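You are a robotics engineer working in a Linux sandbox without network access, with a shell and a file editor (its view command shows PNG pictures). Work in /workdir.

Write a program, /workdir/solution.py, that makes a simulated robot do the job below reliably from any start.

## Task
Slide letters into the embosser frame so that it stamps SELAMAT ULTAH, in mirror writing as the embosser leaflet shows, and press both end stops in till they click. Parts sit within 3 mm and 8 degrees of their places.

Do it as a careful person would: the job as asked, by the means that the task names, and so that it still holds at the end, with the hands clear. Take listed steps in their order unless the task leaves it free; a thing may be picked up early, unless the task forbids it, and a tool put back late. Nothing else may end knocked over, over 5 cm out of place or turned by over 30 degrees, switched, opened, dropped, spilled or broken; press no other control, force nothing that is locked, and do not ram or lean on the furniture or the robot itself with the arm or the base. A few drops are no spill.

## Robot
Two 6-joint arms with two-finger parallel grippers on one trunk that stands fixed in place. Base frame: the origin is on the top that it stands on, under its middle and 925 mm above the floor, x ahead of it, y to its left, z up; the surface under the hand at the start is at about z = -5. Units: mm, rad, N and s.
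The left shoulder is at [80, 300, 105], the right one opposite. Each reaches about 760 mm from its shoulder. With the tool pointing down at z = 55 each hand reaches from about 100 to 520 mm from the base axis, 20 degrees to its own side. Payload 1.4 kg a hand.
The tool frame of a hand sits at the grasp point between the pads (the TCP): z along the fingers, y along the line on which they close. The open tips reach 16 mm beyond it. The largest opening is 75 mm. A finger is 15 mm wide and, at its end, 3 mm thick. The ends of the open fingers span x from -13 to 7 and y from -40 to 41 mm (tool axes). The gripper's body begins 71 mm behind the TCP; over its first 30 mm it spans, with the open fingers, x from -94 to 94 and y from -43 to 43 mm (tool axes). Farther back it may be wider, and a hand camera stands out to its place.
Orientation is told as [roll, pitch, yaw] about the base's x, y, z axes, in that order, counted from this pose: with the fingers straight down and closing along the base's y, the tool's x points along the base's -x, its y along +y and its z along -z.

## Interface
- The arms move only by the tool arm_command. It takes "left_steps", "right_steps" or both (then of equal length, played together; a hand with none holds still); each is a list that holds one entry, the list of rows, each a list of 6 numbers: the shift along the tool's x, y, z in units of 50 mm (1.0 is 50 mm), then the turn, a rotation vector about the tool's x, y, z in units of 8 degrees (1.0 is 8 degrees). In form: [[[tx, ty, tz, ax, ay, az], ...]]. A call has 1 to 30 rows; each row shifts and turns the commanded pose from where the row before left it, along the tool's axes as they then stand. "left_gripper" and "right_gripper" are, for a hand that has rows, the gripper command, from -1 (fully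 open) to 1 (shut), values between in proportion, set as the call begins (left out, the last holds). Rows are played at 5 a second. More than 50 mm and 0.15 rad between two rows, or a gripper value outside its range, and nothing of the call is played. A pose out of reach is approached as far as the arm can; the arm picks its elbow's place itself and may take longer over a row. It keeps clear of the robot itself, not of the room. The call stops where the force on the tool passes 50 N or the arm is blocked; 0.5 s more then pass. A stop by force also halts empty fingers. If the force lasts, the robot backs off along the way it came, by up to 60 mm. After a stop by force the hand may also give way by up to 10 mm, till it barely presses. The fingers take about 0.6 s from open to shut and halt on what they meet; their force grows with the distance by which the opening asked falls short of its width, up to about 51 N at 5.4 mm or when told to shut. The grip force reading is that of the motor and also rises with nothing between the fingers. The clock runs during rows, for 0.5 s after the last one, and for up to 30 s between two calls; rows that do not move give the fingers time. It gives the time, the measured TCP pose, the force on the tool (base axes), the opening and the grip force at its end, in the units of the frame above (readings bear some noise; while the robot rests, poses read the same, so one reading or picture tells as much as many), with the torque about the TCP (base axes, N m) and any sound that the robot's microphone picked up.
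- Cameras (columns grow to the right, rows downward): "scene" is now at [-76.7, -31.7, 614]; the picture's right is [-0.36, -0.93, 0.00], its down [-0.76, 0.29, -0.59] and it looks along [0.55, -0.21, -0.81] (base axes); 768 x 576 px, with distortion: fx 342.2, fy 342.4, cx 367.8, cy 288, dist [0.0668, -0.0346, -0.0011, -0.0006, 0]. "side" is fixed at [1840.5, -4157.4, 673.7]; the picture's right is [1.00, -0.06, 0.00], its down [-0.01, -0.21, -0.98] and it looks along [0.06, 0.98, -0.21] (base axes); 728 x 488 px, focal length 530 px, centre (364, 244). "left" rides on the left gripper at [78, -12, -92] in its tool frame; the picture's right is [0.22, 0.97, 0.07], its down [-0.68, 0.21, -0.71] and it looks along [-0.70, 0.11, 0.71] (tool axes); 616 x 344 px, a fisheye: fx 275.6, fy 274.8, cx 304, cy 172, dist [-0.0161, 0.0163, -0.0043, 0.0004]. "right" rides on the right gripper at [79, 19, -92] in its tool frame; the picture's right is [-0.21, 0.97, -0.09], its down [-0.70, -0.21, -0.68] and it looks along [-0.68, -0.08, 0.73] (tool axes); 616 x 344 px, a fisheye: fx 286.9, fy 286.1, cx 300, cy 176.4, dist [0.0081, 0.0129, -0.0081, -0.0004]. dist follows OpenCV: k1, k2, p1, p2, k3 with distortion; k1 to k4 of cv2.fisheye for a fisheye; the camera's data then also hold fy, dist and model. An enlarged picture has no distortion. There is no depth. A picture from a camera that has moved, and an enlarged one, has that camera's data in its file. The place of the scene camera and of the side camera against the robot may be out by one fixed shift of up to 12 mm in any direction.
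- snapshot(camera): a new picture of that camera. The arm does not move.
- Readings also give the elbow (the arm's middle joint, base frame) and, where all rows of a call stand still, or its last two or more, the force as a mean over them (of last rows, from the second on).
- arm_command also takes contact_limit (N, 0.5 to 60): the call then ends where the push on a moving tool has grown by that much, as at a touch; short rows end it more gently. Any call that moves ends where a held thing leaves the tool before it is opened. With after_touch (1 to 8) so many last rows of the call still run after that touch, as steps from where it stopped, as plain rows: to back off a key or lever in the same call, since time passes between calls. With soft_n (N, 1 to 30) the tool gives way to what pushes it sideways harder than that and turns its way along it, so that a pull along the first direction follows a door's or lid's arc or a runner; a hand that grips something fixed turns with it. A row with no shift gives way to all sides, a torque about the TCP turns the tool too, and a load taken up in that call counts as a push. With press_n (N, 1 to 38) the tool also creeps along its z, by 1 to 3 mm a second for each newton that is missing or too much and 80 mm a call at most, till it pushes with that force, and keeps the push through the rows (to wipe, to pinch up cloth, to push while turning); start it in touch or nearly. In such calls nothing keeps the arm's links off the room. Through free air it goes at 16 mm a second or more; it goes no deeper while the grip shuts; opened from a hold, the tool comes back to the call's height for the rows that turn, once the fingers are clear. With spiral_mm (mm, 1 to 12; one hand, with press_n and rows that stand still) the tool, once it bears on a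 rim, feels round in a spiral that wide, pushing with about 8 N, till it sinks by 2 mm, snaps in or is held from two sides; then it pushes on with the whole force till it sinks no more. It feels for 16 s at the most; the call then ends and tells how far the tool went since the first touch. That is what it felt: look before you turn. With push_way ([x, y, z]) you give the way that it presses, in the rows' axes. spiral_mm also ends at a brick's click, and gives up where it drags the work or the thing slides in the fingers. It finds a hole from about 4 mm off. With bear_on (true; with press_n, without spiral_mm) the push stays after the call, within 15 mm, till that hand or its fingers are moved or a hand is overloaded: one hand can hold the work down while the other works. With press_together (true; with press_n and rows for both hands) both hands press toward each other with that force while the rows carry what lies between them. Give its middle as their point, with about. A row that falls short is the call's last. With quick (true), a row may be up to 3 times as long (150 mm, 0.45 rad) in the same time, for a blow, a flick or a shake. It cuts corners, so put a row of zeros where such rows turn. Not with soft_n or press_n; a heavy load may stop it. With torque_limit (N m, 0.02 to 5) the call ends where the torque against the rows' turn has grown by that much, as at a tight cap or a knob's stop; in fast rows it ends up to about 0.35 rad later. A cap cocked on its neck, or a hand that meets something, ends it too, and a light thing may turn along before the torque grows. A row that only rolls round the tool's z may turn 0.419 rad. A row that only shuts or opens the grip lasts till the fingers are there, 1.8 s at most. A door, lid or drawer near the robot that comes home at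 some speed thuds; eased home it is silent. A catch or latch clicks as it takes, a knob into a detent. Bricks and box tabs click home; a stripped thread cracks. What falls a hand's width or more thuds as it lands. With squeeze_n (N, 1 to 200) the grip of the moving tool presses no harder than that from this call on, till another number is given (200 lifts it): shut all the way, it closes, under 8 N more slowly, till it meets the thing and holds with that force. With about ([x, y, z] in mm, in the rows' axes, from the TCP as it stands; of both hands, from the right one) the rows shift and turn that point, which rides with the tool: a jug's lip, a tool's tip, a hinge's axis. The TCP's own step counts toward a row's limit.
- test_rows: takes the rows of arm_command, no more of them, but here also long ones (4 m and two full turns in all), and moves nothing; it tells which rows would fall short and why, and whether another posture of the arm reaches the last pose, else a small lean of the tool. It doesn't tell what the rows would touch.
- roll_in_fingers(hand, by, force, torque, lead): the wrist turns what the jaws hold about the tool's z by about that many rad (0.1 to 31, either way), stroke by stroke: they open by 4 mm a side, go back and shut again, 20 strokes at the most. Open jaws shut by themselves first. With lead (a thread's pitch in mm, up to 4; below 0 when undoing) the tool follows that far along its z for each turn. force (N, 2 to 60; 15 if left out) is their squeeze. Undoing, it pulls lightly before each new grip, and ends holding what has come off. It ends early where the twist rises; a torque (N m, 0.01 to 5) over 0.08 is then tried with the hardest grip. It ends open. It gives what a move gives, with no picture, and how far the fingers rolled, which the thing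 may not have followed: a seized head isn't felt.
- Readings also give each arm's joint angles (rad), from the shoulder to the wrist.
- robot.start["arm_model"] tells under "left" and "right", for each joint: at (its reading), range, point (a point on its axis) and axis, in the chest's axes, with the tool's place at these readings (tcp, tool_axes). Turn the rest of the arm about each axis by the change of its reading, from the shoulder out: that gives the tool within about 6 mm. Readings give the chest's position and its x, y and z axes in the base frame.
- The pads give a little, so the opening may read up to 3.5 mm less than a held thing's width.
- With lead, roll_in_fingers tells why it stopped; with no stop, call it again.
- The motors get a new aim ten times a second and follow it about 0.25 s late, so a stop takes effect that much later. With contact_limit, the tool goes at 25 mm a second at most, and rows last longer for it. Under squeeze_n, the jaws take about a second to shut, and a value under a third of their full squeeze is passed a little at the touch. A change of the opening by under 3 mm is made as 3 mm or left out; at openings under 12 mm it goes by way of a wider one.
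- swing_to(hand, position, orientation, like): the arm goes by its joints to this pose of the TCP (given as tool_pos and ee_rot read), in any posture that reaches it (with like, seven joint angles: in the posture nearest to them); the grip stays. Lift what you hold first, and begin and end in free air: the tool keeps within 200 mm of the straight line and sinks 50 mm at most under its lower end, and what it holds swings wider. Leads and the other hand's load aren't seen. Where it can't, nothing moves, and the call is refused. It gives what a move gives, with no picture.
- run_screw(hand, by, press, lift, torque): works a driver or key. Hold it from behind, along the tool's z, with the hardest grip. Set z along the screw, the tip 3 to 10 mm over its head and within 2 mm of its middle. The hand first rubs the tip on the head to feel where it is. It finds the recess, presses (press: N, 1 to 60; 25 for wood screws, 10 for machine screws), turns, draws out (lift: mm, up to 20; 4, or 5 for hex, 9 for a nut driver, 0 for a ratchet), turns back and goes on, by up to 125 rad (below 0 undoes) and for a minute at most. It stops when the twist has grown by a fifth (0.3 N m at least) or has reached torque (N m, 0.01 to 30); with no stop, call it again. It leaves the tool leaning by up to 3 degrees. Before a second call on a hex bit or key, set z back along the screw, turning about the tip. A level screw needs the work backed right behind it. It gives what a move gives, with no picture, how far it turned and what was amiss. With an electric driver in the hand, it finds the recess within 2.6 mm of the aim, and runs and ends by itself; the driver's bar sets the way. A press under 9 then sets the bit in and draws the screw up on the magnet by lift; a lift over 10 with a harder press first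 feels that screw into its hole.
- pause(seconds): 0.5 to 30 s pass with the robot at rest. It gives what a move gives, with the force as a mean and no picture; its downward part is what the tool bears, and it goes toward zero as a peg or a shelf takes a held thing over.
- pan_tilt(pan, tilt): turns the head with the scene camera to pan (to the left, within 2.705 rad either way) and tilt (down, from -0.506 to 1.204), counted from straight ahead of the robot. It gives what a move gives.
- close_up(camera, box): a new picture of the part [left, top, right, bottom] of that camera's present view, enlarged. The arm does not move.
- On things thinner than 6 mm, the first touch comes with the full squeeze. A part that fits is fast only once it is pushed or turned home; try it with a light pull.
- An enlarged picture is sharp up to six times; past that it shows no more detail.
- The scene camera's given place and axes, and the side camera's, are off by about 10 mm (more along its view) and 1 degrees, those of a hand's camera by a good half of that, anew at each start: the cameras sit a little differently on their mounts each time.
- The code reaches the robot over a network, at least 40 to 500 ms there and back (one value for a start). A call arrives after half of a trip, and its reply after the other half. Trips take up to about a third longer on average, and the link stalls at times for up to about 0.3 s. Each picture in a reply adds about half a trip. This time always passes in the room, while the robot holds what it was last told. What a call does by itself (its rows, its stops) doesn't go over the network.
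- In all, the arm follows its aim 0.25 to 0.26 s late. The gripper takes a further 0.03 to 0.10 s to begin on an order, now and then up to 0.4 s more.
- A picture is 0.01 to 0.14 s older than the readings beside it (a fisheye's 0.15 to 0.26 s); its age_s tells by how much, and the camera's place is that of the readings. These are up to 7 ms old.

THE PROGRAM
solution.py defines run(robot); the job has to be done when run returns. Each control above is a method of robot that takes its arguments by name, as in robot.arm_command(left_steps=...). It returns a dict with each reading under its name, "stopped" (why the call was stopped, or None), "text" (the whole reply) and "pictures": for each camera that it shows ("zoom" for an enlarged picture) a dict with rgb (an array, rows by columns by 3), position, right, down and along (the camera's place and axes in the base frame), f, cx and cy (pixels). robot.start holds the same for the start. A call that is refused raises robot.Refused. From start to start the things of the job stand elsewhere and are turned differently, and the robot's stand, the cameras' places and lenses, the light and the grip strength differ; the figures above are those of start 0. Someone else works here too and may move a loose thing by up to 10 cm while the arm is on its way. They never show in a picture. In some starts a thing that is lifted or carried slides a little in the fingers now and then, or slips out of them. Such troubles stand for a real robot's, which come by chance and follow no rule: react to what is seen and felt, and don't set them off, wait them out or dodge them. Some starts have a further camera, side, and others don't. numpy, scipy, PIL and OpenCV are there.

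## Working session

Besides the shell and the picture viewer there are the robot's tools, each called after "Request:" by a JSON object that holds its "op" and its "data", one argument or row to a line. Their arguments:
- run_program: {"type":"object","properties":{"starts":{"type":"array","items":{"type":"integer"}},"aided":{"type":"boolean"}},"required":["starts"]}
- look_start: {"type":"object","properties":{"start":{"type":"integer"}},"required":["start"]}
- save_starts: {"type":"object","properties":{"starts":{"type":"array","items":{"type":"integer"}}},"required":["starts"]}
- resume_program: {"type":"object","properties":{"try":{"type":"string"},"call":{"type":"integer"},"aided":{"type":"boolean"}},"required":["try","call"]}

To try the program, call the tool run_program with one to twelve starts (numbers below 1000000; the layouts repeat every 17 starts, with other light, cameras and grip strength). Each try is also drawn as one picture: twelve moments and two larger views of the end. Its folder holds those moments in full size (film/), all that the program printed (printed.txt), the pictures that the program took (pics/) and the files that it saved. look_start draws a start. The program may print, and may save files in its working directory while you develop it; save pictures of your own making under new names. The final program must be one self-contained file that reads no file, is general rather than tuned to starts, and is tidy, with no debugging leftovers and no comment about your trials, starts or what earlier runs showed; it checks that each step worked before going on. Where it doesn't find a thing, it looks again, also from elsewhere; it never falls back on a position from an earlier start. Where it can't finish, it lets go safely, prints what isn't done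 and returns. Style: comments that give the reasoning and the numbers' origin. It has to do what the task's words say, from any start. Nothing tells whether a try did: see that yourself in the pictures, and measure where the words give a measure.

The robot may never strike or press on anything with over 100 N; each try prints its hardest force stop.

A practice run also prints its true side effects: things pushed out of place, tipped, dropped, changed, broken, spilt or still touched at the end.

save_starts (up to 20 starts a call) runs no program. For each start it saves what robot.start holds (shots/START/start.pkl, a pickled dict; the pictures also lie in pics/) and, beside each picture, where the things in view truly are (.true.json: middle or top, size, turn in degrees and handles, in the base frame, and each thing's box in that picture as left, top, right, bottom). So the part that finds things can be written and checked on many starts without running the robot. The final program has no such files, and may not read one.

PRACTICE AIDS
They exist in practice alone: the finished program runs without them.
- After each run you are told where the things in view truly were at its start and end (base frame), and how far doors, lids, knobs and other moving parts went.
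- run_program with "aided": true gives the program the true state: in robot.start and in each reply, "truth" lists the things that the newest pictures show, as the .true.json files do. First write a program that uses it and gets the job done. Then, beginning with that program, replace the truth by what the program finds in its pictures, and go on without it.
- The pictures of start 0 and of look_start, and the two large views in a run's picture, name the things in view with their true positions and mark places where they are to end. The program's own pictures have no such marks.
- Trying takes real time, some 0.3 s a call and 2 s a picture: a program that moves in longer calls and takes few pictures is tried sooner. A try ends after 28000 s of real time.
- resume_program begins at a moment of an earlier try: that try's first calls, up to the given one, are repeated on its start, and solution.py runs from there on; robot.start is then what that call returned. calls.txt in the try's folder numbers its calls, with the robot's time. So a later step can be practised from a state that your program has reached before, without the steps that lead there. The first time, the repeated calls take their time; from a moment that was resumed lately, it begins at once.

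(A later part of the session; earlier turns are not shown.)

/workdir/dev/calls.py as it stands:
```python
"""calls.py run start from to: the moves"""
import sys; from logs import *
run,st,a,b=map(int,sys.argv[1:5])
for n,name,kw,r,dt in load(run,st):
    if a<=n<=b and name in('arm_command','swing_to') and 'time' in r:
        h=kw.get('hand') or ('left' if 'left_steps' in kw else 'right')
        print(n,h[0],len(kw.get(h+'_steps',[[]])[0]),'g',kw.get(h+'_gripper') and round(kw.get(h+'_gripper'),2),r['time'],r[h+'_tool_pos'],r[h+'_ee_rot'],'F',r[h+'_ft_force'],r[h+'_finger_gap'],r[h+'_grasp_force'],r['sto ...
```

```bash
cd /workdir/dev; cat hooks.py build.py ed.py fl; cat flip.py | head -60
```

```text
# dev hooks: log what is seen
def _hook(robot):
    global LOG, find_fallen, fit, identify, locate
    robot=Rec(robot); np.set_printoptions(precision=1,suppress=True,linewidth=200)
    lf=open('dev.txt','w')
    def LOG(*a): print(f'[{robot.n}]',*a,file=lf,flush=True)
    look=Arm.look
    def look2(s,*a):
        p=look(s,*a); p.n=robot.n; robot.note(pic=s.name,joints=s.joints,gap=s.gap,errors=s.errors,mount=s.mount,colour=s.board_colour); return p
    Arm.look=look2
    fol=Arm.follow
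    def fol2(s,path,*a,**k):
        j=s.joints; fol(s,path,*a,**k); robot.note(move=s.name,j0=j,path=np.array(path),joints=s.joints,bias=s.bias,db=s.dead_band,free=k.get('free',True),cmd=s.command)
    Arm.follow=fol2
    f0=fit
    def fit(p,shape,pose,*a):
        r=f0(p,shape,pose,*a)
        if not _hook.quiet:
            _hook.best.append((shape,float(r[1]),r[0]))
            robot.note(fit=p.n,cls=len(shape.points)>900 and 'frame' or 'part',pixels=Edges(p,shape,r[0],a[0]).pixels.astype(np.float16),share=r[1],pose=r[0],guess=pose)
        return r
    _hook.quiet=False; _hook.best=[]; i0=identify
    ff=find_fallen
    def find_fallen(ps,b,known):
        r=ff(ps,b,known); LOG('fallen',r and apply(inv(b.frame),r.middle)); robot.note(fallen=[p.n for p in ps],filled=len(b.filled),known=[(q.kind,q.pose) for q in known]); return r
    def identify(p,b,place):
        _hook.quiet=True; r=i0(p,b,place); _hook.quiet=False
        robot.note(fit=p.n,place=place,filled=len(b.filled),kind=r and r.kind,pose=r and r.pose,pixels=Edges(p,r.solid,inv(p.camera)@r.pose).pixels.astype(np.float32) if r else [])
        LOG('identify',place,*((r.kind,r.middle,round(yaw_of(r.pose)/DEG),round(r.pose[2,2],2)) if r else ('-',))); return r
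    bi=Board.__init__
    def bi2(s,p,a,f):
        bi(s,p,a,f); robot.note(board={k:v for k,v in s.__dict__.items() if isinstance(v,(np.ndarray,float))})
        LOG('board',to_step(s.seat)[:3],round(yaw_of(s.seat)/DEG,1),s.scale.round(3).tolist(),'leaflet',to_step(inv(s.middle)@s.leaflet)[1].round(),'corr',np.std([q.correction for q in p],0)/[1,1,1,DEG,DEG,DEG])
        for q in a: LOG(q.name,q.errors[:6]/DEG,q.errors[6:9])
    Board.__init__=bi2
    pk=Bench.pick
    def pk2(s,plan):
        LOG('pick',plan.part.kind,plan.arm.name,place_of(plan.tool),'tilt',round(-np.arcsin(plan.tool[2,0])/DEG),'cost',round(plan.cost,1),'to','frame' if plan.release is None else place_of(plan.release)); r=pk(s,plan); LOG('  gap',plan.arm.gap); return r
    Bench.pick=pk2
    def rel(s,pose):
        r=min((inv(s.board.in_channel(k,ROW_START[k]+POCKET[X]/2))@pose for k in(0,1)),key=lambda q:abs(q[1,3])); return S6(r)
    b0=locate
    def locate(*a):
        r=b0(*a); _hook.last.append(r); return r
    _hook.last=[]
    sh=Setter.sight_held
    def sh2(s,plan):
        k=()
        _hook.last=[]; a=plan.arm; robot.note(held=robot.n+1,kind=plan.part.kind,grip=plan.grip,sunk=k,filled=len(s.filled))
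        try: f,g=sh(s,plan,*k)
        except Trouble: LOG('  held FAIL',a.gap,_shares()); raise
        LOG('  held','slip',S6(plan.grip@inv(g))[[0,2,4]],'frame',S6(inv(s.board.frame)@f)[:3],'rel',rel(s,inv(f)@a.tool@inv(g)),'F',a.reply[a.name+'_ft_force'],_shares()); return f,g
    Setter.sight_held=sh2
    def _shares(): return [round(float(q[1]),2) for q in _hook.last]
    ic=Setter.find_in_channel
    def ic2(s,p,f,slot):
        r=ic(s,p,f,slot); robot.note(chan=p.n,kind=slot.kind,short=slot.short,filled=len(s.filled)); _hook.last=_hook.last[-3:]
        LOG('  part',slot.kind,p.arm.name,r if r is None else round(r,1),S6(inv(inv(p.camera)@f@slot.now)@_hook.last[-2][0]),_shares()); return r
    Setter.find_in_channel=ic2
    sf=Board.find_frame
    def sf2(s,*a):
        r=sf(s,*a)
        if r is None: LOG('  NO FRAME',_shares()[-1])
        elif __import__('sys')._getframe(1).f_code.co_name=='drop_in':
            q=a[0].arm; s.board=s; LOG('  dip',rel(s,inv(r)@a[2]),'depth',round(7*s.scale[2],1),'tips',round(apply(inv(r)@q.tool,fingers_solid(q.gap).corners)[:,2].min()-20*s.board.scale[2],1),'F',q.reply[q.name+'_ft_force'],_shares()[-1])
        return r
    Board.find_frame=sf2
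    se=Bench.search
    def se2(s,w=None): LOG('search',w,s.searches); se(s,w); LOG('known',''.join(sorted(p.kind[0] for p in s.loose)))
    Bench.search=se2
    pr=Planner.presser
    def pr2(s,p):
        r=pr(s,p); LOG('presser',r[0].name,'tilt',round(np.arccos(min(1,-r[1][2,2]))/DEG),'yaw',round(yaw_of(r[1]@FINGERS_DOWN)/DEG),'leeway',round(r[0].leeway(r[1]),2)); return r
    Planner.presser=pr2
    tk=Arm._take
    def tk2(s,r):
        tk(s,r)
        for l in r['text'].split('\n'):
            if l.startswith('heard'): LOG(l,r[s.name+'_ft_force'])
    Arm._take=tk2
    ti=Trouble.__init__
    def ti2(s,*a): ti(s,*a); LOG('TROUBLE',*a)
    Trouble.__init__=ti2
    return robot
def S6(pose): return to_step(pose)/[1,1,1,DEG,DEG,DEG]
_run0=run
def run(robot):
    try: _run0(_hook(robot))
    except Exception as e:
        import traceback; LOG(traceback.format_exc()); print('CRASH',repr(e))
import glob,sys
src=''.join(open(f).read() for f in sorted(glob.glob('/workdir/dev/src/p*.py')))
open('/workdir/dev/lib.py','w').write(src)
if len(sys.argv)>1 and sys.argv[1]!='final':
    src+='\n'+open('/workdir/dev/rec.py').read()+''.join(open('/workdir/dev/'+f).read() for f in sys.argv[1:])
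if len(sys.argv)>1: open('/workdir/solution.py','w').write(src)
compile(src,'s','exec')
def sub(f,a,b):
    f=f if '/' in f or f.endswith('.py') else __import__('glob').glob(f'/workdir/dev/src/{f}_*.py')[0]
    s=open(f).read(); assert s.count(a)==1,(f,s.count(a),a); open(f,'w').write(s.replace(a,b))
def between(f,a,b,new):
    """replaces from the start of a up to (not including) b; b None = to the end"""
    f=__import__('glob').glob(f'/workdir/dev/src/{f}_*.py')[0]
    s=open(f).read(); assert s.count(a)==1,(f,s.count(a),a); i=s.index(a); j=len(s) if b is None else s.index(b,i+1)
    open(f,'w').write(s[:i]+new+s[j:])
#!/bin/bash
# fl run start from to [width]: dev log lines
awk -v a=$3 -v b=$4 '{n=substr($1,2)+0} n>=a&&n<=b' /workdir/runs/$(printf %03d $1)_start$2/dev.txt | grep -v "\] -$" | cut -c1-${5:-150}
_FLIPS={(289.4, 264.6): 8, (277.4, 258.6): 12, (277.9, 268.7): 14, (267.9, 289.4): 15}
_run2=run
def run(robot):
    P=robot.start['pictures']; key=_FLIPS.get((round(P['left']['f'],1),round(P['right']['f'],1)))
    if key:
        if key!=12: Setter.steps_left=property(lambda s:[(0,7,STOP),(1,5,STOP)][len(s.filled):])
        f0=Setter.fill; done=[]
        def fill(s,slot):
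            if slot.kind==STOP and not done:
                done.append(1); LOG('FLIP')
                for p in s.bench.loose:
                    if p.kind==STOP: p.turn_over()
            f0(s,slot)
        Setter.fill=fill
    _run2(robot)
```

```bash
cd /workdir/dev; for s in 9 11; do echo == $s; grep -n -E "TROUBLE|DROP|fallen|FALLEN|pick fallen" /workdir/runs/019_start$s/dev.txt | cut -c1-140 | head -24; done; cat drop.py | head -40
```

```text
== 9
49:[145] DROP L low
50:[147] TROUBLE dropped
77:[243] DROP M high
78:[245] TROUBLE dropped
93:[286] fallen [-62.9  26.7  23.3]
95:[288] pick fallen part right [ 378.9 -102.6   41.6] tilt 7 cost -1.4 to [298.6   2.7   4.6]
113:[348] DROP A high
114:[350] TROUBLE dropped
146:[437] TROUBLE the A doesn't go into the pocket
167:[497] TROUBLE the A doesn't go into the pocket
188:[556] TROUBLE the A doesn't go into the pocket
233:[712] TROUBLE the A can't be brought into a grip for the frame
303:[880] TROUBLE the A doesn't go into the pocket
324:[937] TROUBLE the A doesn't go into the pocket
345:[996] TROUBLE the A doesn't go into the pocket
352:[1017] TROUBLE the right hand is held 5 mm off its aim
424:[1186] TROUBLE the A doesn't go into the pocket
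== 11
78:[269] DROP A frame
79:[271] TROUBLE dropped
98:[312] DROP T frame
99:[314] TROUBLE dropped
136:[379] fallen [-57.8  19.9  21.1]
138:[381] pick fallen part left [347.8  -4.9  34.7] tilt 7 cost -0.5 to [297.8  82.   -0.1]
140:[391] TROUBLE the frame isn't seen to stay in its seat
177:[455] fallen [-54.2  16.3  29.2]
179:[458] pick fallen part right [344.4 -14.   43.3] tilt 14 cost -1.0 to [297.8  82.   -0.1]
180:[471] TROUBLE the frame isn't seen to stay in its seat
208:[525] fallen [-66.8  21.7  32.4]
210:[527] pick fallen part left [349.3   7.   46.7] tilt 21 cost -0.9 to [297.8  82.   -0.1]
211:[536] TROUBLE the frame isn't seen to stay in its seat
240:[592] fallen [-57.8  25.3  29.2]
242:[595] pick fallen part right [353.5 -14.   43.1] tilt 35 cost -0.4 to [297.8  82.   -0.1]
244:[606] TROUBLE the frame isn't seen to stay in its seat
307:[739] fallen [-63.4  19.9  37.8]
309:[741] pick fallen part left [351.1   5.9  52.1] tilt 7 cost -1.1 to [298.9  82.8   0.6]
425:[935] TROUBLE the left hand is held 6 mm off its aim
473:[1011] fallen None
477:[1019] TROUBLE the right hand is held 21 mm off its aim
520:[1090] fallen None
571:[1168] TROUBLE the left hand is held 16 mm off its aim
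_DROPS={(267.3, 250.6): 4, (268.4, 275.8): 9, (272.8, 270.2): 11}

_run1=run
def run(robot):
    P=robot.start['pictures']; key=_DROPS.get((round(P['left']['f'],1),round(P['right']['f'],1)))
    if key is not None:
        rng=np.random.default_rng(key+2); done=set(); di=Setter.drop_in
        def di2(s,plan,slot):
            k=len(s.filled)
            if k in done or k<2 or (rng.random()>0.35 and slot.kind!=STOP): done.add(k); return di(s,plan,slot)
            done.add(k); a=plan.arm; B=s.board; mode=rng.choice(['frame','frame','high','low','route'])
            above=B.frame@slot.pocket@shift(-4,4,s.depth+7)@LEAN
            if mode=='route':
                path=s.bench.planner.route(a,a.joints_for(shift(z=16)@above@plan.grip)); a.follow(path[:rng.integers(1,len(path)+1)])
            elif mode=='frame':
                for _ in range(50):
                    t=B.frame@shift(rng.uniform(-100,80),rng.uniform(-55,55),FILLED_TOP*B.scale[2]+15)@turn(Z,rng.uniform(-1,1))@plan.grip
                    if a.leeway(t)>0 and s.bench.planner.clearance(a,t[None],20)>5: s.bench.travel(a,a.joints_for(t)); break
            else:
                s.bench.travel(a,a.joints_for(shift(z=16)@above@plan.grip))
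                if mode=='low': a.move(above@plan.grip,speed=50); slot.entered=True; slot.short=slot.way
            LOG('DROP',slot.kind,mode); a.set_gap(a.gap+8); a.set_gap(0); a.command_known=False
            raise Trouble('dropped')
        Setter.drop_in=di2
    _run1(robot)
```

```bash
cd /workdir/dev; ./fl 19 9 345 440 130; echo; ./fl 19 11 312 395 130; cat t_fr.py; python t_fr.py 19 11 378 395 frame | head -20
```

```text
[347]   gap 17.2
[348] DROP A high
[350] TROUBLE dropped
[353] search ['A', 'T', 'stop', 'U', 'L', 'T', 'A', 'H', 'stop'] 3
[368] identify [ 202.6 -168.9   12.5] tile [ 217.6 -168.3   14. ] -110 -0.0
[370] known AFHKLTTUsst
[373] identify [ 473.4 -107.5   11.6] A [ 473.7 -107.3   12.6] 25 1.0
[373] pick A right [ 470.6 -108.7   29.7] tilt 14 cost 0.2 to [298.6   2.7   4.6]
[380]   gap 17.2
[388] identify [299.    2.6  13. ] A [297.    1.9  13.6] 140 1.0
[392] identify [297.    1.9  13.6] A [298.4   1.8  14.1] 140 1.0
[392] pick A right [297.3   2.7  31.7] tilt 4 cost 0.0 to frame
[399]   gap 17.2
[401]   held slip [-0.5 -1.1  0.4] frame [ 0.2 -1.4  0.7] rel [-5.3  5.2 27.3  9.8 -6.5  0.9] F [-2.6, -1.0, -1.0] [0.6, 0.91]
[403]   held slip [-0.8 -1.4  0.2] frame [ 0.8 -0.7 -0.5] rel [-5.4  6.  26.8 11.8 -7.   0.2] F [2.4, 2.9, 10.6] [0.64, 0.94]
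[406]   dip [-4.2 -0.5 23.3  0.9  2.2 -0.1] depth 5.8 tips 28.4 F [0.3, 1.4, 18.5] 0.92
[409]   held slip [-0.7 -1.4  0.2] frame [ 0.7  0.5 -0.4] rel [-4.5  0.8 26.6 10.9 -6.6  1. ] F [-1.1, -0.4, 8.9] [0.62, 0.93]
[412]   dip [ 8.4  1.9 20.1  0.7 -0.  -0.8] depth 5.8 tips 25.5 F [1.6, -0.4, 18.7] 0.91
[415]   held slip [-0.5 -1.3 -0.9] frame [-1.9 -1.1 -0.8] rel [  9.6   2.4  21.9  10.2 -10.7   0.9] F [-1.2, -2.7, 6.7] [0.68, 0.9
[418]   dip [16.4 -0.2  5.6  0.1 -2.8 -0.7] depth 5.8 tips 11.1 F [-0.5, -1.7, 11.0] 0.93
[421]   held slip [ 0.4 -0.   0.6] frame [-4.  -1.9 -0.4] rel [16.1 -0.9 13.3  9.5 -9.7  0.1] F [1.7, -2.9, 0.8] [0.65, 0.95]
[424]   dip [17.1 -0.5  7.1  0.3 -3.3 -0.6] depth 5.8 tips 11.6 F [0.5, -0.8, 11.8] 0.92
[427]   held slip [ 0.1 -0.3  0.6] frame [-4.  -1.8 -0.6] rel [ 16.2  -0.6  10.8   9.1 -11.3   0.7] F [-2.3, -5.5, 0.6] [0.71, 0.9
[430]   dip [16.8 -0.5  6.9  0.3 -3.5 -0.4] depth 5.8 tips 11.6 F [0.5, -0.4, 12.4] 0.91
[433]   held slip [-0.  -0.5  0.5] frame [-3.8 -1.8 -0.4] rel [ 15.9  -0.9  11.1   8.9 -11.6   0.4] F [0.0, -4.7, 1.2] [0.7, 0.95]
[436]   dip [16.6 -3.5  6.7 -0.4 -3.5 -0.3] depth 5.8 tips 11.5 F [-0.4, -1.0, 12.8] 0.91
[437] TROUBLE the A doesn't go into the pocket

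[312] DROP T frame
[314] TROUBLE dropped
[317] search ['T', 'stop', 'U', 'L', 'T', 'A', 'H', 'stop'] 2
[379] fallen [-57.8  19.9  21.1]
[379] known AFHKLTUfss
[381] pick fallen part left [347.8  -4.9  34.7] tilt 7 cost -0.5 to [297.8  82.   -0.1]
[386]   NO FRAME 0.41
[391] TROUBLE the frame isn't seen to stay in its seat
[393] identify [511.1 -41.6   7.6] H [484.7 -28.4   7.4] 12 1.0
[395] search ['T', 'stop', 'U', 'L', 'T', 'A', 'H', 'stop'] 3
import sys; from logs import *
run,st,a,b=map(int,sys.argv[1:5]); keys=sys.argv[5:]; last={}
for n,name,kw,r,dt in load(run,st):
    for t in r.get('truth') or []:
        if any(k in t['name'] for k in keys):
            v=np.r_[t['centre'],t['yaw'],t['tilt']]; L=last.setdefault(t['name'],[])
            if not any(np.abs(v-w).max()<2.5 for w in L):
                L.append(v)
                if a<=n<=b: print(n,t['name'],v)
385 embosser frame [319. -59.  19. -88.   6.]
387 embosser frame [319. -59.  13. -88.   2.]
```

```bash
cd /workdir/dev; python calls.py 19 11 380 392 | cut -c1-220; python show.py 19 11 3 500 378 386 392; cp /workdir/view/a.png /workdir/view/b.png; python show.py 19 9 3 500 368 401 406; cat src/p4_board.py | sed -n 1,200p
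```

```text
380 l 22 g None 565.5 [340.3, -2.5, 57.2] [0.029, -0.094, -1.609] F [-1.0, 1.5, -0.2] 0.0 42.8 
381 l 1 g 0.01 566.6 [340.2, -2.5, 57.2] [0.029, -0.094, -1.609] F [-1.0, 1.4, 0.0] 37.0 0.0 
382 l 2 g None 568.5 [343.7, -0.7, 58.3] [0.037, -0.087, -1.598] F [-1.5, 2.6, -0.5] 37.0 0.1 
383 l 3 g None 569.9 [342.5, -3.0, 35.2] [0.035, -0.096, -1.604] F [0.4, 0.6, 1.2] 37.0 0.0 
384 l 1 g 1.0 571.1 [343.0, -3.1, 34.9] [0.038, -0.098, -1.606] F [1.7, -1.6, 3.0] 34.0 16.5 
385 l 8 g None 573.5 [341.5, -2.2, 53.1] [0.031, -0.082, -1.604] F [0.4, 0.9, -1.7] 34.0 16.8 
387 l 5 g None 576.0 [341.9, -1.3, 40.4] [0.04, -0.092, -1.602] F [2.7, -3.5, 8.6] 34.0 17.1 
388 l 2 g None 577.2 [342.0, -1.4, 41.2] [0.043, -0.094, -1.602] F [1.1, -2.3, 0.5] 34.0 17.4 
389 l 1 g -0.2 578.3 [342.1, -1.5, 41.0] [0.043, -0.094, -1.602] F [-0.7, 0.4, 0.1] 44.9 0.1 
390 l 4 g None 579.9 [342.3, -0.6, 65.8] [0.043, -0.094, -1.602] F [1.0, -0.2, -1.7] 44.9 0.0 
391 l 1 g 1.0 581.1 [342.6, -0.7, 66.6] [0.045, -0.096, -1.602] F [1.6, -0.9, -0.5] 0.0 39.4 


# ---------------------------------------------------------------------------------------------
# The board and the frame, on which the arms are calibrated
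# ---------------------------------------------------------------------------------------------

def tints(rgb, board_colour):
    """How much redder and bluer than the board colours are, as logarithms of their ratios to
    green. Shade, exposure and a camera's colour cast change these little."""
    ratios = np.log((rgb + 4) / (board_colour + 4))
    return ratios[..., 0] - ratios[..., 1], ratios[..., 2] - ratios[..., 1]


def is_blue(rgb, board_colour):
    red, blue = tints(rgb, board_colour)
    return (red - blue < 0.25) & (red > -0.22)


def is_pink(rgb, board_colour, least_red=0.3):
    red, blue = tints(rgb, board_colour)
    return (red > least_red) & (red + blue > 0.05)


def is_teal(rgb, board_colour):
    red, blue = tints(rgb, board_colour)
    return (red < -0.1) & (red + 0.5 * blue < -0.28)


def white_lines(picture):
    """How far thin white lines on the board's blue stand out, at each pixel."""
    ground = cv2.morphologyEx(picture.rgb, cv2.MORPH_OPEN, np.ones((11, 11)))
    ridge = cv2.GaussianBlur(picture.rgb - ground, (0, 0), 1.0)
    # The wooden rim may look as thin and as bright, but unlike white it has no more blue than the board.
    return np.clip(np.minimum(ridge[..., 0], 4 * ridge[..., 2] - ridge[..., 0]) - 15, 0, None) * is_blue(
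        ground, picture.arm.board_colour)


def level_table(x, y, z):
    """Points on a level grid, with a row for each x and a column for each y."""
    return np.dstack(np.broadcast_arrays(x[:, None], y[None], z))


class Board:
    """Where the board, the frame and the leaflet are, and how large the set is."""

    # x, y, z and yaw of the frame's seat; size across and in height; the frame's play in its seat.
    DOUBT = np.array([100, 100, 8, 0.3, 0.08, 0.12, 1.0, 1.0, 0.01])
    # The task gives 2 to 6 degrees and some millimetres for all errors of an arm together.
    ARM_DOUBT = np.array([0.015, 0.03, 0.03, 0.05, 0.04, 0.05, 12, 8, 5, 0.05, 0.05, 0.05])
    PICTURE_DOUBT = np.repeat([1.0, 0.005], 3)

    def __init__(self, pictures, arms, filled):
        self.filled = filled        # the slots of the parts that are set
        for arm in arms:
            colours = np.vstack([picture.rgb[picture.behind_hand() == 0][::20]
                                 for picture in pictures if picture.arm is arm])
            bluish = colours[(colours[:, 2] > colours[:, 0]) & (colours[:, 2] > 30)]
            if len(bluish) < 0.05 * len(colours):
                raise Trouble("the board isn't in view")
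            arm.board_colour = np.median(bluish, 0)
        values = self._calibrate(pictures, arms, self._guess_place(pictures))
        self.seat, self.frame = self._poses(values)
        self.scale = values[[4, 4, 5]]
        self.middle = self.seat @ shift(y=BOARD_Y * self.scale[Y])
        self.half = BOARD_HALF * self.scale[X]
        self.top = self.seat[Z, 3]
        self.table = self.top - BOARD_THICKNESS * self.scale[Z]
        self.leaflet = self._find_leaflet(pictures)
        self.holder = holder_solid(self.scale)
        self.solids = {kind: part_solid(kind, self.scale) for kind in (*STROKES, STOP, BLANK, FALLEN)}

    @staticmethod
    def _guess_place(pictures):
        """The frame is the large pink patch with blue all round it."""
        points = level_table(np.arange(100.0, 620, 5), np.arange(-500.0, 501, 5), FRAME_TOP)
        pink, blue, seen = np.zeros((3, *points.shape[:2]))
        for picture in pictures:
            colours, shown = picture.colours(points, picture.behind_hand())
            pink += shown * is_pink(colours, picture.arm.board_colour)
            blue += shown * is_blue(colours, picture.arm.board_colour)
            seen += shown
        pink, blue = (cv2.blur(count / np.maximum(seen, 1), cells)
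                      for count, cells in ((pink, (34, 16)), (blue, (60, 44))))
        best = np.unravel_index((pink * blue).argmax(), pink.shape)
        if pink[best] < 0.3 or blue[best] < 0.3:
            raise Trouble("the embosser frame isn't in view")
        return points[best][:2]

    @staticmethod
    def _poses(values):
        seat = shift(*values[:3]) @ turn(Z, values[3])
        return seat, seat @ shift(*values[6:8]) @ turn(Z, values[8])

    def _calibrate(self, pictures, arms, place):
        """Fits the board, the arms' errors and a small correction for each picture, all at once, to
        the white line and the frame's outline in all pictures. The frame faces the robot."""
        shapes = border_outline(np.ones(3)), frame_outline(np.ones(3))
        doubt = np.r_[self.DOUBT, np.tile(self.ARM_DOUBT, len(arms)), np.tile(self.PICTURE_DOUBT, len(pictures))]
        guess = np.r_[place, 5.0, -np.pi / 2, 1.0, 1.0, np.zeros(len(doubt) - 6)]
        values = guess.copy()
        views = [(picture, picture.behind_hand(), (white_lines(picture), None),
                  np.r_[:9, 9 + 12 * arms.index(picture.arm) + np.r_[:12], 9 + 12 * len(arms) + 6 * k + np.r_[:6]])
                 for k, picture in enumerate(pictures)]
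        for reach in (130, 90, 60, 40, 25, 25, 16, 10, 6, 4, 2.5, 2):
            terms = []
            for picture, hidden, ridges, own in views:
                # The frame has many edges side by side, so it is left out until the line is close.
                for which in range(2 if reach <= 25 else 1):
                    def pose_for(change):
                        now = values[own] + change
                        tool = picture.arm.true_pose(picture.joints, now[9:21]) @ from_step(now[21:])
                        return inv(tool @ picture.arm.mount) @ self._poses(now)[which] @ np.diag([*now[[4, 4, 5]], 1])

                    edges = Edges(picture, shapes[which], pose_for(0), hidden).search(reach, ridges[which])
                    # So is the stretch of the line beside the lettering, which is as white.
                    weights = edges.weights * ((reach <= 4) | (edges.points[:, :2] > LETTERING_CORNER).any(1))
                    if len(weights):
                        terms.append((own, weights, edges.misses(pose_for(0)), edges.slopes(pose_for, len(own))))
            step = np.zeros(len(values))
            for narrowing in (1, 1.5, 2, 3):
                matrix, vector = np.diag(doubt ** -2), (guess - values) / doubt ** 2
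                for own, found, misses, slopes in terms:
                    weights = found * robust(misses - slopes @ step[own], reach / narrowing) / reach ** 2
                    matrix[np.ix_(own, own)] += slopes.T @ (slopes * weights[:, None])
                    vector[own] += slopes.T @ (weights * misses)
                step = np.linalg.solve(matrix, vector)
            values += step
        for k, arm in enumerate(arms):
            agree = [(found > 0.25) & (np.abs(misses) < 1) for own, found, misses, _ in terms if 9 + 12 * k in own]
            if not agree or np.concatenate(agree).mean() < 0.6:
                raise Trouble(f"the board and the frame don't fit the {arm.name} camera's pictures")
        for picture, _, _, own in views:
            picture.arm.errors, picture.correction = values[own[9:21]], values[own[21:]]
        return values[:9]

    def _find_leaflet(self, pictures):
        """The pose of the leaflet's face. Its foot shows as a thin dark line behind the board."""
        edge = self.middle @ shift(0, self.half[Y], self.table - self.top)
        gaps, skews = np.arange(0.0, 110), np.arange(-6, 6.1, 0.5) * DEG
        points = level_table(np.arange(-150.0, 151, 6), gaps, 0.0)
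        dark, seen = np.zeros((2, len(skews), len(gaps)))
        for picture in pictures:
            hidden = picture.behind_hand()
            for k, skew in enumerate(skews):
                colours, shown = picture.colours(apply(edge @ turn(Z, skew), points), hidden)
                line = cv2.morphologyEx(np.log(colours[..., 0] + 4), cv2.MORPH_BLACKHAT, np.ones((1, 15))) > 0.3
                dark[k] += (shown & line & ~is_blue(colours, picture.arm.board_colour)).sum(0)
                seen[k] += shown.sum(0)
        share = dark / (seen + 10) * (gaps > 12)
        skew, gap = np.unravel_index(share.argmax(), share.shape)
        # Where no such line shows, it is safest to take the leaflet to be close behind the board.
        foot = turn(Z, skews[skew]) @ shift(y=gaps[gap] - 4) if share.max() > 0.2 else shift(y=12)
        return edge @ foot @ turn(X, -np.arctan(LEAFLET_LEAN * self.scale[Y] / self.scale[Z]))

    def beyond_edge(self, points):
        """How far outside the board points lie; below 0 they are over it."""
        return (np.abs(apply(inv(self.middle), points)[..., :2]) - self.half).max(-1)

    def beyond_frame(self, points):
        return (np.abs(apply(inv(self.frame), points)[..., :2]) - FRAME_HALF * self.scale[X]).max(-1)

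    @property
    def set_parts(self):
        return [(slot.solid, self.frame @ slot.home) for slot in self.filled]

    def floor(self, point):
        return self.top if self.beyond_edge(point) < 0 else self.table

    def in_channel(self, row, x):
        """The pose, in the frame's axes, of a part that stands in a channel at this nominal x."""
        return shift(*np.array([x, ROW_Y[row], FRAME_TOP - CHANNEL_DEPTH]) * self.scale)

    def find_frame(self, picture, solid, pose):
        """The frame's pose as a close-up shows it, past the set parts and one more at this pose;
        None if it isn't seen."""
        view = inv(picture.camera)
        # Letters have play in their channels and only hide; an end stop sits tight and counts as part of the frame.
        letters = [(slot.solid, view @ self.frame @ slot.home) for slot in self.filled if slot.kind != STOP]
        stops = [(TEAL, apply(slot.home, slot.solid.corners)) for slot in self.filled if slot.kind == STOP]
        hidden = picture.behind_hand() | picture.cover([(solid, view @ pose), *letters], picture.focal / 50)
        frame, share = locate(picture, frame_solid(self.scale, stops), view @ self.frame, hidden,
                              [3, 3, 2, 0.006, 0.006, 0.008])
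        return picture.camera @ frame if share > 0.5 else None
```

View /workdir/view/b.png

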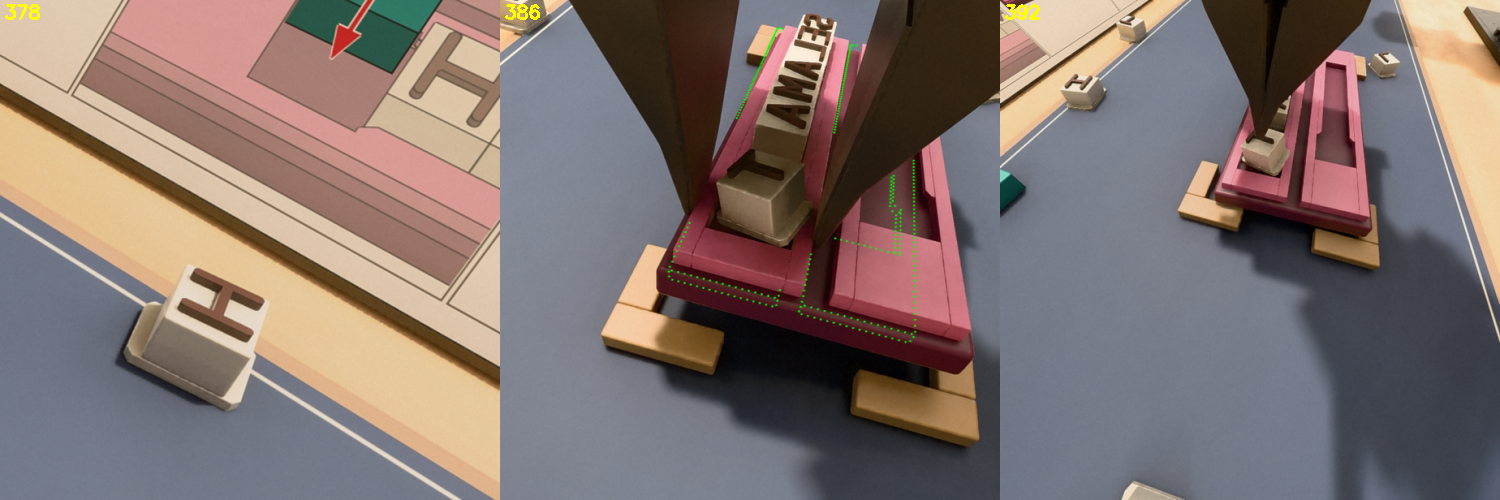

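View /workdir/view/a.png

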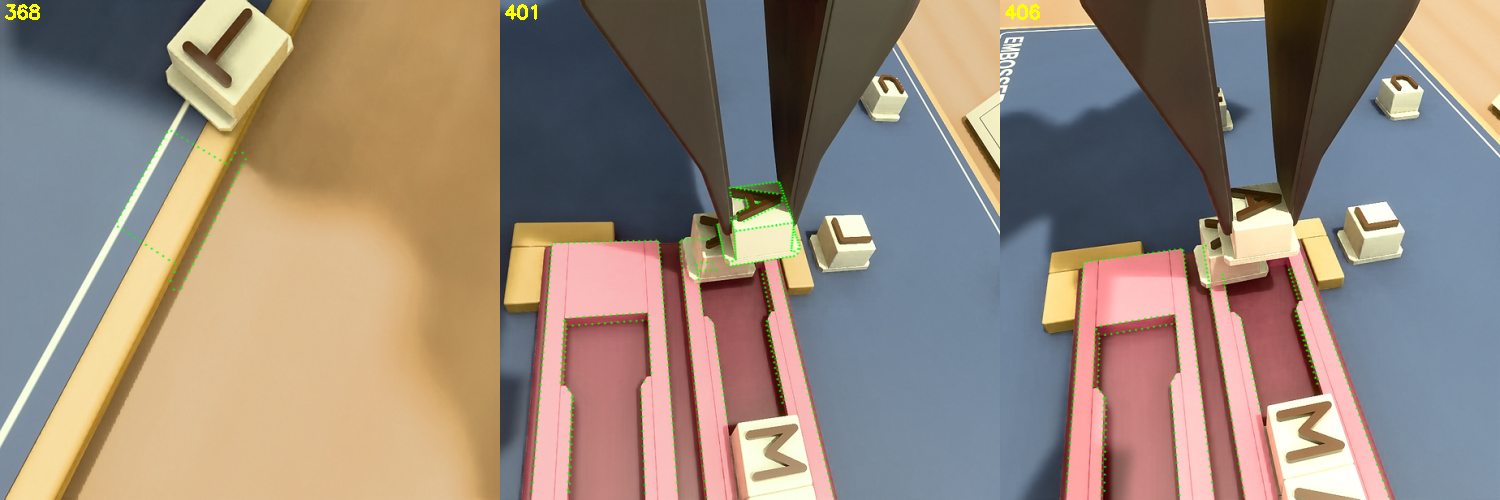

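```bash
cd /workdir/dev; python calls.py 19 12 488 495 | cut -c1-150; grep board /workdir/runs/019_start12/dev.txt | head -1 | cut -c1-100; grep board /workdir/runs/019_start11/dev.txt | head -1 | cut -c1-100; sed -n 1,140p src/p1_geometry.py | grep -n -E "^[A-Z_, ]+ = " | cut -c1-170; cat src/p0_head.py
```

```text
489 r 2 g None 902.7 [297.2, -64.4, 56.1] [0.021, -0.058, 1.489] F [2.7, 1.5, 0.6] 11.9 0.0 
490 r 1 g 0.05 904.0 [297.1, -64.4, 56.2] [0.021, -0.058, 1.489] F [1.9, 1.2, 0.8] 36.0 0.0 
491 r 3 g None 906.3 [295.7, -64.1, 29.6] [0.028, -0.05, 1.499] F [-0.8, -2.1, 1.1] 36.0 0.1 
492 r 1 g 1.0 907.8 [295.5, -64.1, 29.6] [0.028, -0.05, 1.499] F [1.7, -0.5, 2.9] 32.0 18.0 
493 r 9 g None 910.6 [299.9, -62.9, 51.3] [0.021, -0.056, 1.496] F [0.3, 0.4, -3.8] 32.0 17.5 
495 r 5 g None 913.4 [298.1, -60.7, 36.3] [0.019, -0.066, 1.499] F [3.3, 3.3, 9.0] 32.0 16.9 
[34] board [ 264.1 -131.4   -0.8] -92.2 [0.855, 0.855, 0.805] leaflet 179.0 corr [0.4 0.3 0.3 0.1 0.
[34] board [329.  -65.5  -0.1] -88.4 [0.903, 0.903, 0.811] leaflet 187.0 corr [0.6 0.4 0.8 0.3 0.2 0
7:DEG = np.pi / 180
8:X, Y, Z = 0, 1, 2
70:FINGERS_DOWN = turn(Y, np.pi)
80:ROWS = ("SELAMAT", "ULTAH")     # far channel, near channel
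81:STOP = "stop"
82:BLANK = "tile"                  # a tile whose letter hasn't been seen
83:FALLEN = "fallen part"          # one that lies wrongly in, on or against the frame
84:SAME_HALF_TURNED = ("S", "H", STOP)
87:TILE_BODY = np.array([20.0, 19.0, 19.0])
88:TILE_FOOT = np.array([20.0, 26.0, 2.8])     # runs under the channel's lips
89:FOOT_CHAMFER = 1.7
90:LETTER_SIZE = np.array([11.3, 13.7])        # between the middles of the outer strokes
91:STROKE_RADIUS = 1.1
92:LETTER_TOP = 22.0
93:STOP_BODY = np.array([21.7, 25.3, 17.9])
94:FALLEN_BODY = np.array([29.0, 29.0, 32.0])  # about the room that a part takes up, however it lies
98:STROKES = {
113:FRAME_TOP = 20.0
114:CHANNEL_DEPTH = 7.0
115:ROW_Y = (23.0, -23.0)
116:ROW_START = (-80.75, -60.55)    # the pocket's left wall
117:ROW_END = (84.1, 64.1)          # the channel's closed end
118:POCKET = np.array([23.4, 27.0])
119:SLOT_WIDTH = 20.2               # between the lips
120:RAIL_HALF = np.array([92.0, 19.0])
121:RAIL_FOOT = 13.5
122:FRAME_HALF = np.array([96.0, 46.0])
123:HOLDER_HALF = np.array([111.0, 61.0])       # round the blocks that hold the frame's corners
124:HOLDER_BLOCK = np.array([38.0, 13.0])       # two of them make an L at each corner
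125:HOLDER_TOP = 8.0
126:FILLED_TOP = FRAME_TOP - CHANNEL_DEPTH + LETTER_TOP
129:BOARD_Y = 30.0
130:BOARD_HALF = np.array([380.0, 165.0])
131:BORDER_HALF = np.array([366.0, 150.6])
132:BORDER_HEIGHT = 0.6
133:LETTERING_CORNER = (-140, -85)  # the board's name is printed to the left of this and nearer
134:BOARD_THICKNESS = 13.0
135:LEAFLET_LEAN = 0.47             # it stands behind the board and recedes by this much for each mm of height
139:FINGER = ((16.0, -4.9, 6.7, -0.4, 2.3), (-11.9, -29.3, 7.7, 0.45, 6.7), (-55.0, -67.3, 8.6, 3.0, 24.0))
140:FINGERTIPS = np.array([0.0, 0.0, 16.0])
"""Sets SELAMAT ULTAH in the embosser frame and presses both end stops in.

The leaflet says "drop in at the left, slide to the right": S E L A M A T and an end stop in
the far channel, then U L T A H and an end stop in the near one. The letters are mirrored, so
the first of a word ends at the right, and their heads point away from the robot.

The arms are read some degrees and up to a centimetre wrong, while a part has half a
millimetre of play in its pocket, and the scene camera may hang metres away. So all is done
with the hand cameras: they are calibrated on their own fingers and on the board, and every
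grasp and insertion is steered by what one picture shows of fingers, part and frame together.

Lengths are in mm and angles in rad. A pose is a 4 x 4 matrix, or a stack of them.
"""
import copy
import itertools
from collections import Counter, namedtuple

import cv2
import numpy as np
from scipy.spatial import ConvexHull
from scipy.spatial.transform import Rotation
```

```bash
cd /workdir/dev; cat ds.py | head -40; cat logs.py; cat rp.py; cat t_let2.py
```

```text
"""dataset of askew identifications with the truth"""
from rp import *
def truth_at(R,n):
    """true parts (name, middle in the calibrated frame, tilt, yaw) as last seen up to call n"""
    if not hasattr(R,'T'):
        f=next(t for k in sorted(R.truth) for t in R.truth[k] if t['name']=='embosser frame')
        R.T=R.board.frame@inv(shift(*f['centre'][:2],f['foot_top_z'][0])@turn(Z,f['yaw']*DEG))
    return [(t['name'].split()[1].upper() if 'tile' in t['name'] else STOP,apply(R.T,t['centre']),t['tilt'],t['yaw']) for t in R.truth.get(n,[]) if 'tile' in t['name'] or t['name']=='end stop']
def cases(run,starts,askew=True):
    for st in starts:
        R=Run(run,st); nb=[n for n,kw in R.notes if 'board' in kw]+[10**6]
        for k in R.ids:
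            if k.get('askew',False)!=askew or k['fit']>nb[1]-40: continue
            kw=R.pn[k['fit']]; a=R.arms[kw['pic']]; eye=place_of(a.true_pose(kw['joints'],kw['errors'])@kw['mount'])
            set_filled(R.board,k.get('filled',0))
            T=[t for t in truth_at(R,k['fit']) if not any(length(t[1]-apply(q,[0,0,9]))<6 for _,q in R.board.set_parts)]
            d=[length(np.cross(t[1]-eye,unit(k['place']-eye))) for t in T]
            yield st,R,k,(T[np.argmin(d)] if T and min(d)<20 else None)
def verdict(B,kind,pose,t):
    if kind is None: return 'miss' if t else 'none'
    if t is None: return 'PHANTOM'
    m=apply(pose,[0,0,(9 if kind==STOP else 11)*B.scale[2]]); tilt=np.arccos(np.clip(pose[2,2],-1,1))/DEG
    dt=abs(tilt-t[2]) if kind!=STOP else min(abs(tilt-t[2]),abs(180-tilt-t[2]))
    return 'ok' if length(m-t[1])<7 and dt<12 and kind in(t[0],BLANK) else 'WRONG'
if __name__=='__main__':
    import sys; from mont import mont
    C=Counter(); ims={}; seen=set()
    for st,R,k,t in cases(17,(0,1,5,6,7,13,16,3)):
        v=verdict(R.board,k['kind'],k['pose'],t); C[st,v]+=1
        key=(st,v,tuple((t[1] if t else k['place'])[:2]//25))
        if v!='none' and key not in seen:
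            seen.add(key); im=cv2.imread(R.zoom[k['fit']]['file'])
            for u,w in np.array(k['pixels'],float).reshape(-1,2): cv2.circle(im,(int(u),int(w)),2,(0,255,0),-1)
            im=cv2.resize(im[::-1,::-1][100:516,100:516],(160,160),interpolation=cv2.INTER_AREA)
            cv2.putText(im,f"{st}:{k['fit']} {v[:3]} {t and t[2]}",(2,12),0,0.42,(0,255,255),1); ims.setdefault(v,[]).append(im)
    print(sorted(C.items()),{k:len(v) for k,v in ims.items()})
    mont(ims['PHANTOM'][:30]+ims['WRONG'][:20]+ims['miss'][:20],'/workdir/view/a.png',10)
import pickle,glob,cv2,numpy as np,os,json
np.set_printoptions(precision=2,suppress=True,linewidth=200)
def rundir(k,s=None):
    return sorted(glob.glob(f'/workdir/runs/{int(k):03d}_*'+('' if s is None else f'start{s}')))[0]
def load(k,s=None):
    d=rundir(k,s); f=open(d+'/log.pkl','rb'); o=[]
    while True:
        try: o.append(pickle.load(f))
        except Exception: break
    files=sorted(glob.glob(d+'/pics/*.png'),key=lambda f:int(os.path.basename(f).split('_')[0]))
    by={}
    for f in files: by.setdefault(os.path.basename(f)[:-4].split('_')[1],[]).append(f)
    for n,name,kw,r,dt in o:
        for c,p in r.get('pictures',{}).items():
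            while by.get(c):
                f=by[c].pop(0); j=json.load(open(f[:-4]+'.json'))
                if abs(j['f']-p['f'])<1e-6 and np.allclose(j['position'],p['position']) and j.get('age_s')==p.get('age_s'):
                    p['file']=f; break
    return o
def rgb(p): return cv2.imread(p['file'])[:,:,::-1].copy()
"""replay: pictures of a hooked run"""
from logs import *; from lib import *; import lib, copy
from off import FakeRobot, draw, label
class Run:
    def __init__(s,run,start):
        s.L=L=load(run,start); R=FakeRobot(L[0][3]); s.arms={n:Arm(R,n) for n in('left','right')}
        s.zoom={n:r['pictures']['zoom'] for n,name,kw,r,_ in L if name=='close_up' and 'pictures' in r}
        s.notes=[(n,kw) for n,name,kw,r,_ in L if name=='note']
        s.pn={n:kw for n,kw in s.notes if 'pic' in kw}
        s.board=B=Board.__new__(Board); B.__dict__.update(next(kw['board'] for n,kw in s.notes if 'board' in kw))
        B.solids={k:part_solid(k,B.scale) for k in (*STROKES,STOP,BLANK,FALLEN)}
        B.holder=holder_solid(B.scale); B.filled=[]
        s.ids=[kw for n,kw in s.notes if 'place' in kw]
        s.truth={n:r['truth'] for n,name,kw,r,_ in L if r.get('truth')}
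    def pic(s,n):
        kw=s.pn[n]; a=copy.copy(s.arms[kw['pic']]); a.joints,a.gap,a.errors,a.mount,a.board_colour=kw['joints'],kw['gap'],kw['errors'],kw['mount'],kw['colour']
        return Picture(dict(s.zoom[n],rgb=rgb(s.zoom[n])),a)
def S6(pose): return to_step(pose)/[1,1,1,DEG,DEG,DEG]
def set_filled(B,k):
    steps=[(r,n,c) for r,w in enumerate(ROWS) for n,c in enumerate((*w,STOP))]
    B.filled=[Slot(B,*s) for s in steps[:k]]
from ds import *; import inspect,re,glob,pickle,sys
from multiprocessing import Pool
src=inspect.getsource(lib.read_letter).replace("    return max(found","    global FF; FF=found,shown.mean()\n    return max(found"); exec(src,lib.__dict__)
def one(d):
    run,st=map(int,re.findall(r'(\d+)_start(\d+)',d)[0]); out=[]
    if (run,st) in((19,20),(19,4)): return out
    R=Run(run,st); nb=[n for n,kw in R.notes if 'board' in kw]+[10**6]
    for k in R.ids:
        if k['kind'] not in STROKES or k['fit']>nb[1]-40: continue
        T=[t for t in truth_at(R,k['fit']) if length(t[1][:2]-k['pose'][:2,3])<14]
        if not T: continue
        p=R.pic(k['fit']); l,pose,m=lib.read_letter(p,R.board,k['pose'],p.behind_hand())
        if l==BLANK: continue
        F,sh=lib.FF; per=np.pi if l in 'SH' else 2*np.pi; dy=lambda a,b:abs((a-b+per/2)%per-per/2)
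        second=max([f for f in F if f[0]!=l or dy(yaw_of(f[1]),yaw_of(pose))>1],key=lambda f:f[2])
        ok=T[0][0]==l and dy(T[0][3]*DEG,yaw_of(pose))<.3
        out.append((ok,sh,m,m-second[2],np.arcsin(unit(place_of(p.camera-pose)-[0,0,20])[2])/DEG,run,st,k['fit'],l,second[0],T[0][0]))
    return out
if __name__=='__main__':
    with Pool(2) as P: A=sum(P.map(one,sorted(glob.glob('/workdir/runs/01[89]_start*'))),[])
    pickle.dump(A,open('let.pkl','wb')); R=np.array([a[:5] for a in A],float); np.set_printoptions(precision=2,suppress=True)
    print(len(A)); print(np.percentile(R,[0,.5,2,10,50],axis=0))
    f=lambda a:print(*[round(float(x),2) for x in a[:5]],*a[5:])
    print('wrong'); [f(a) for a in A if not a[0]]
    print('margin'); [f(a) for a in sorted(A,key=lambda a:a[3])[:14]]
    print('shown',np.sort(R[:,1])[:60])
```

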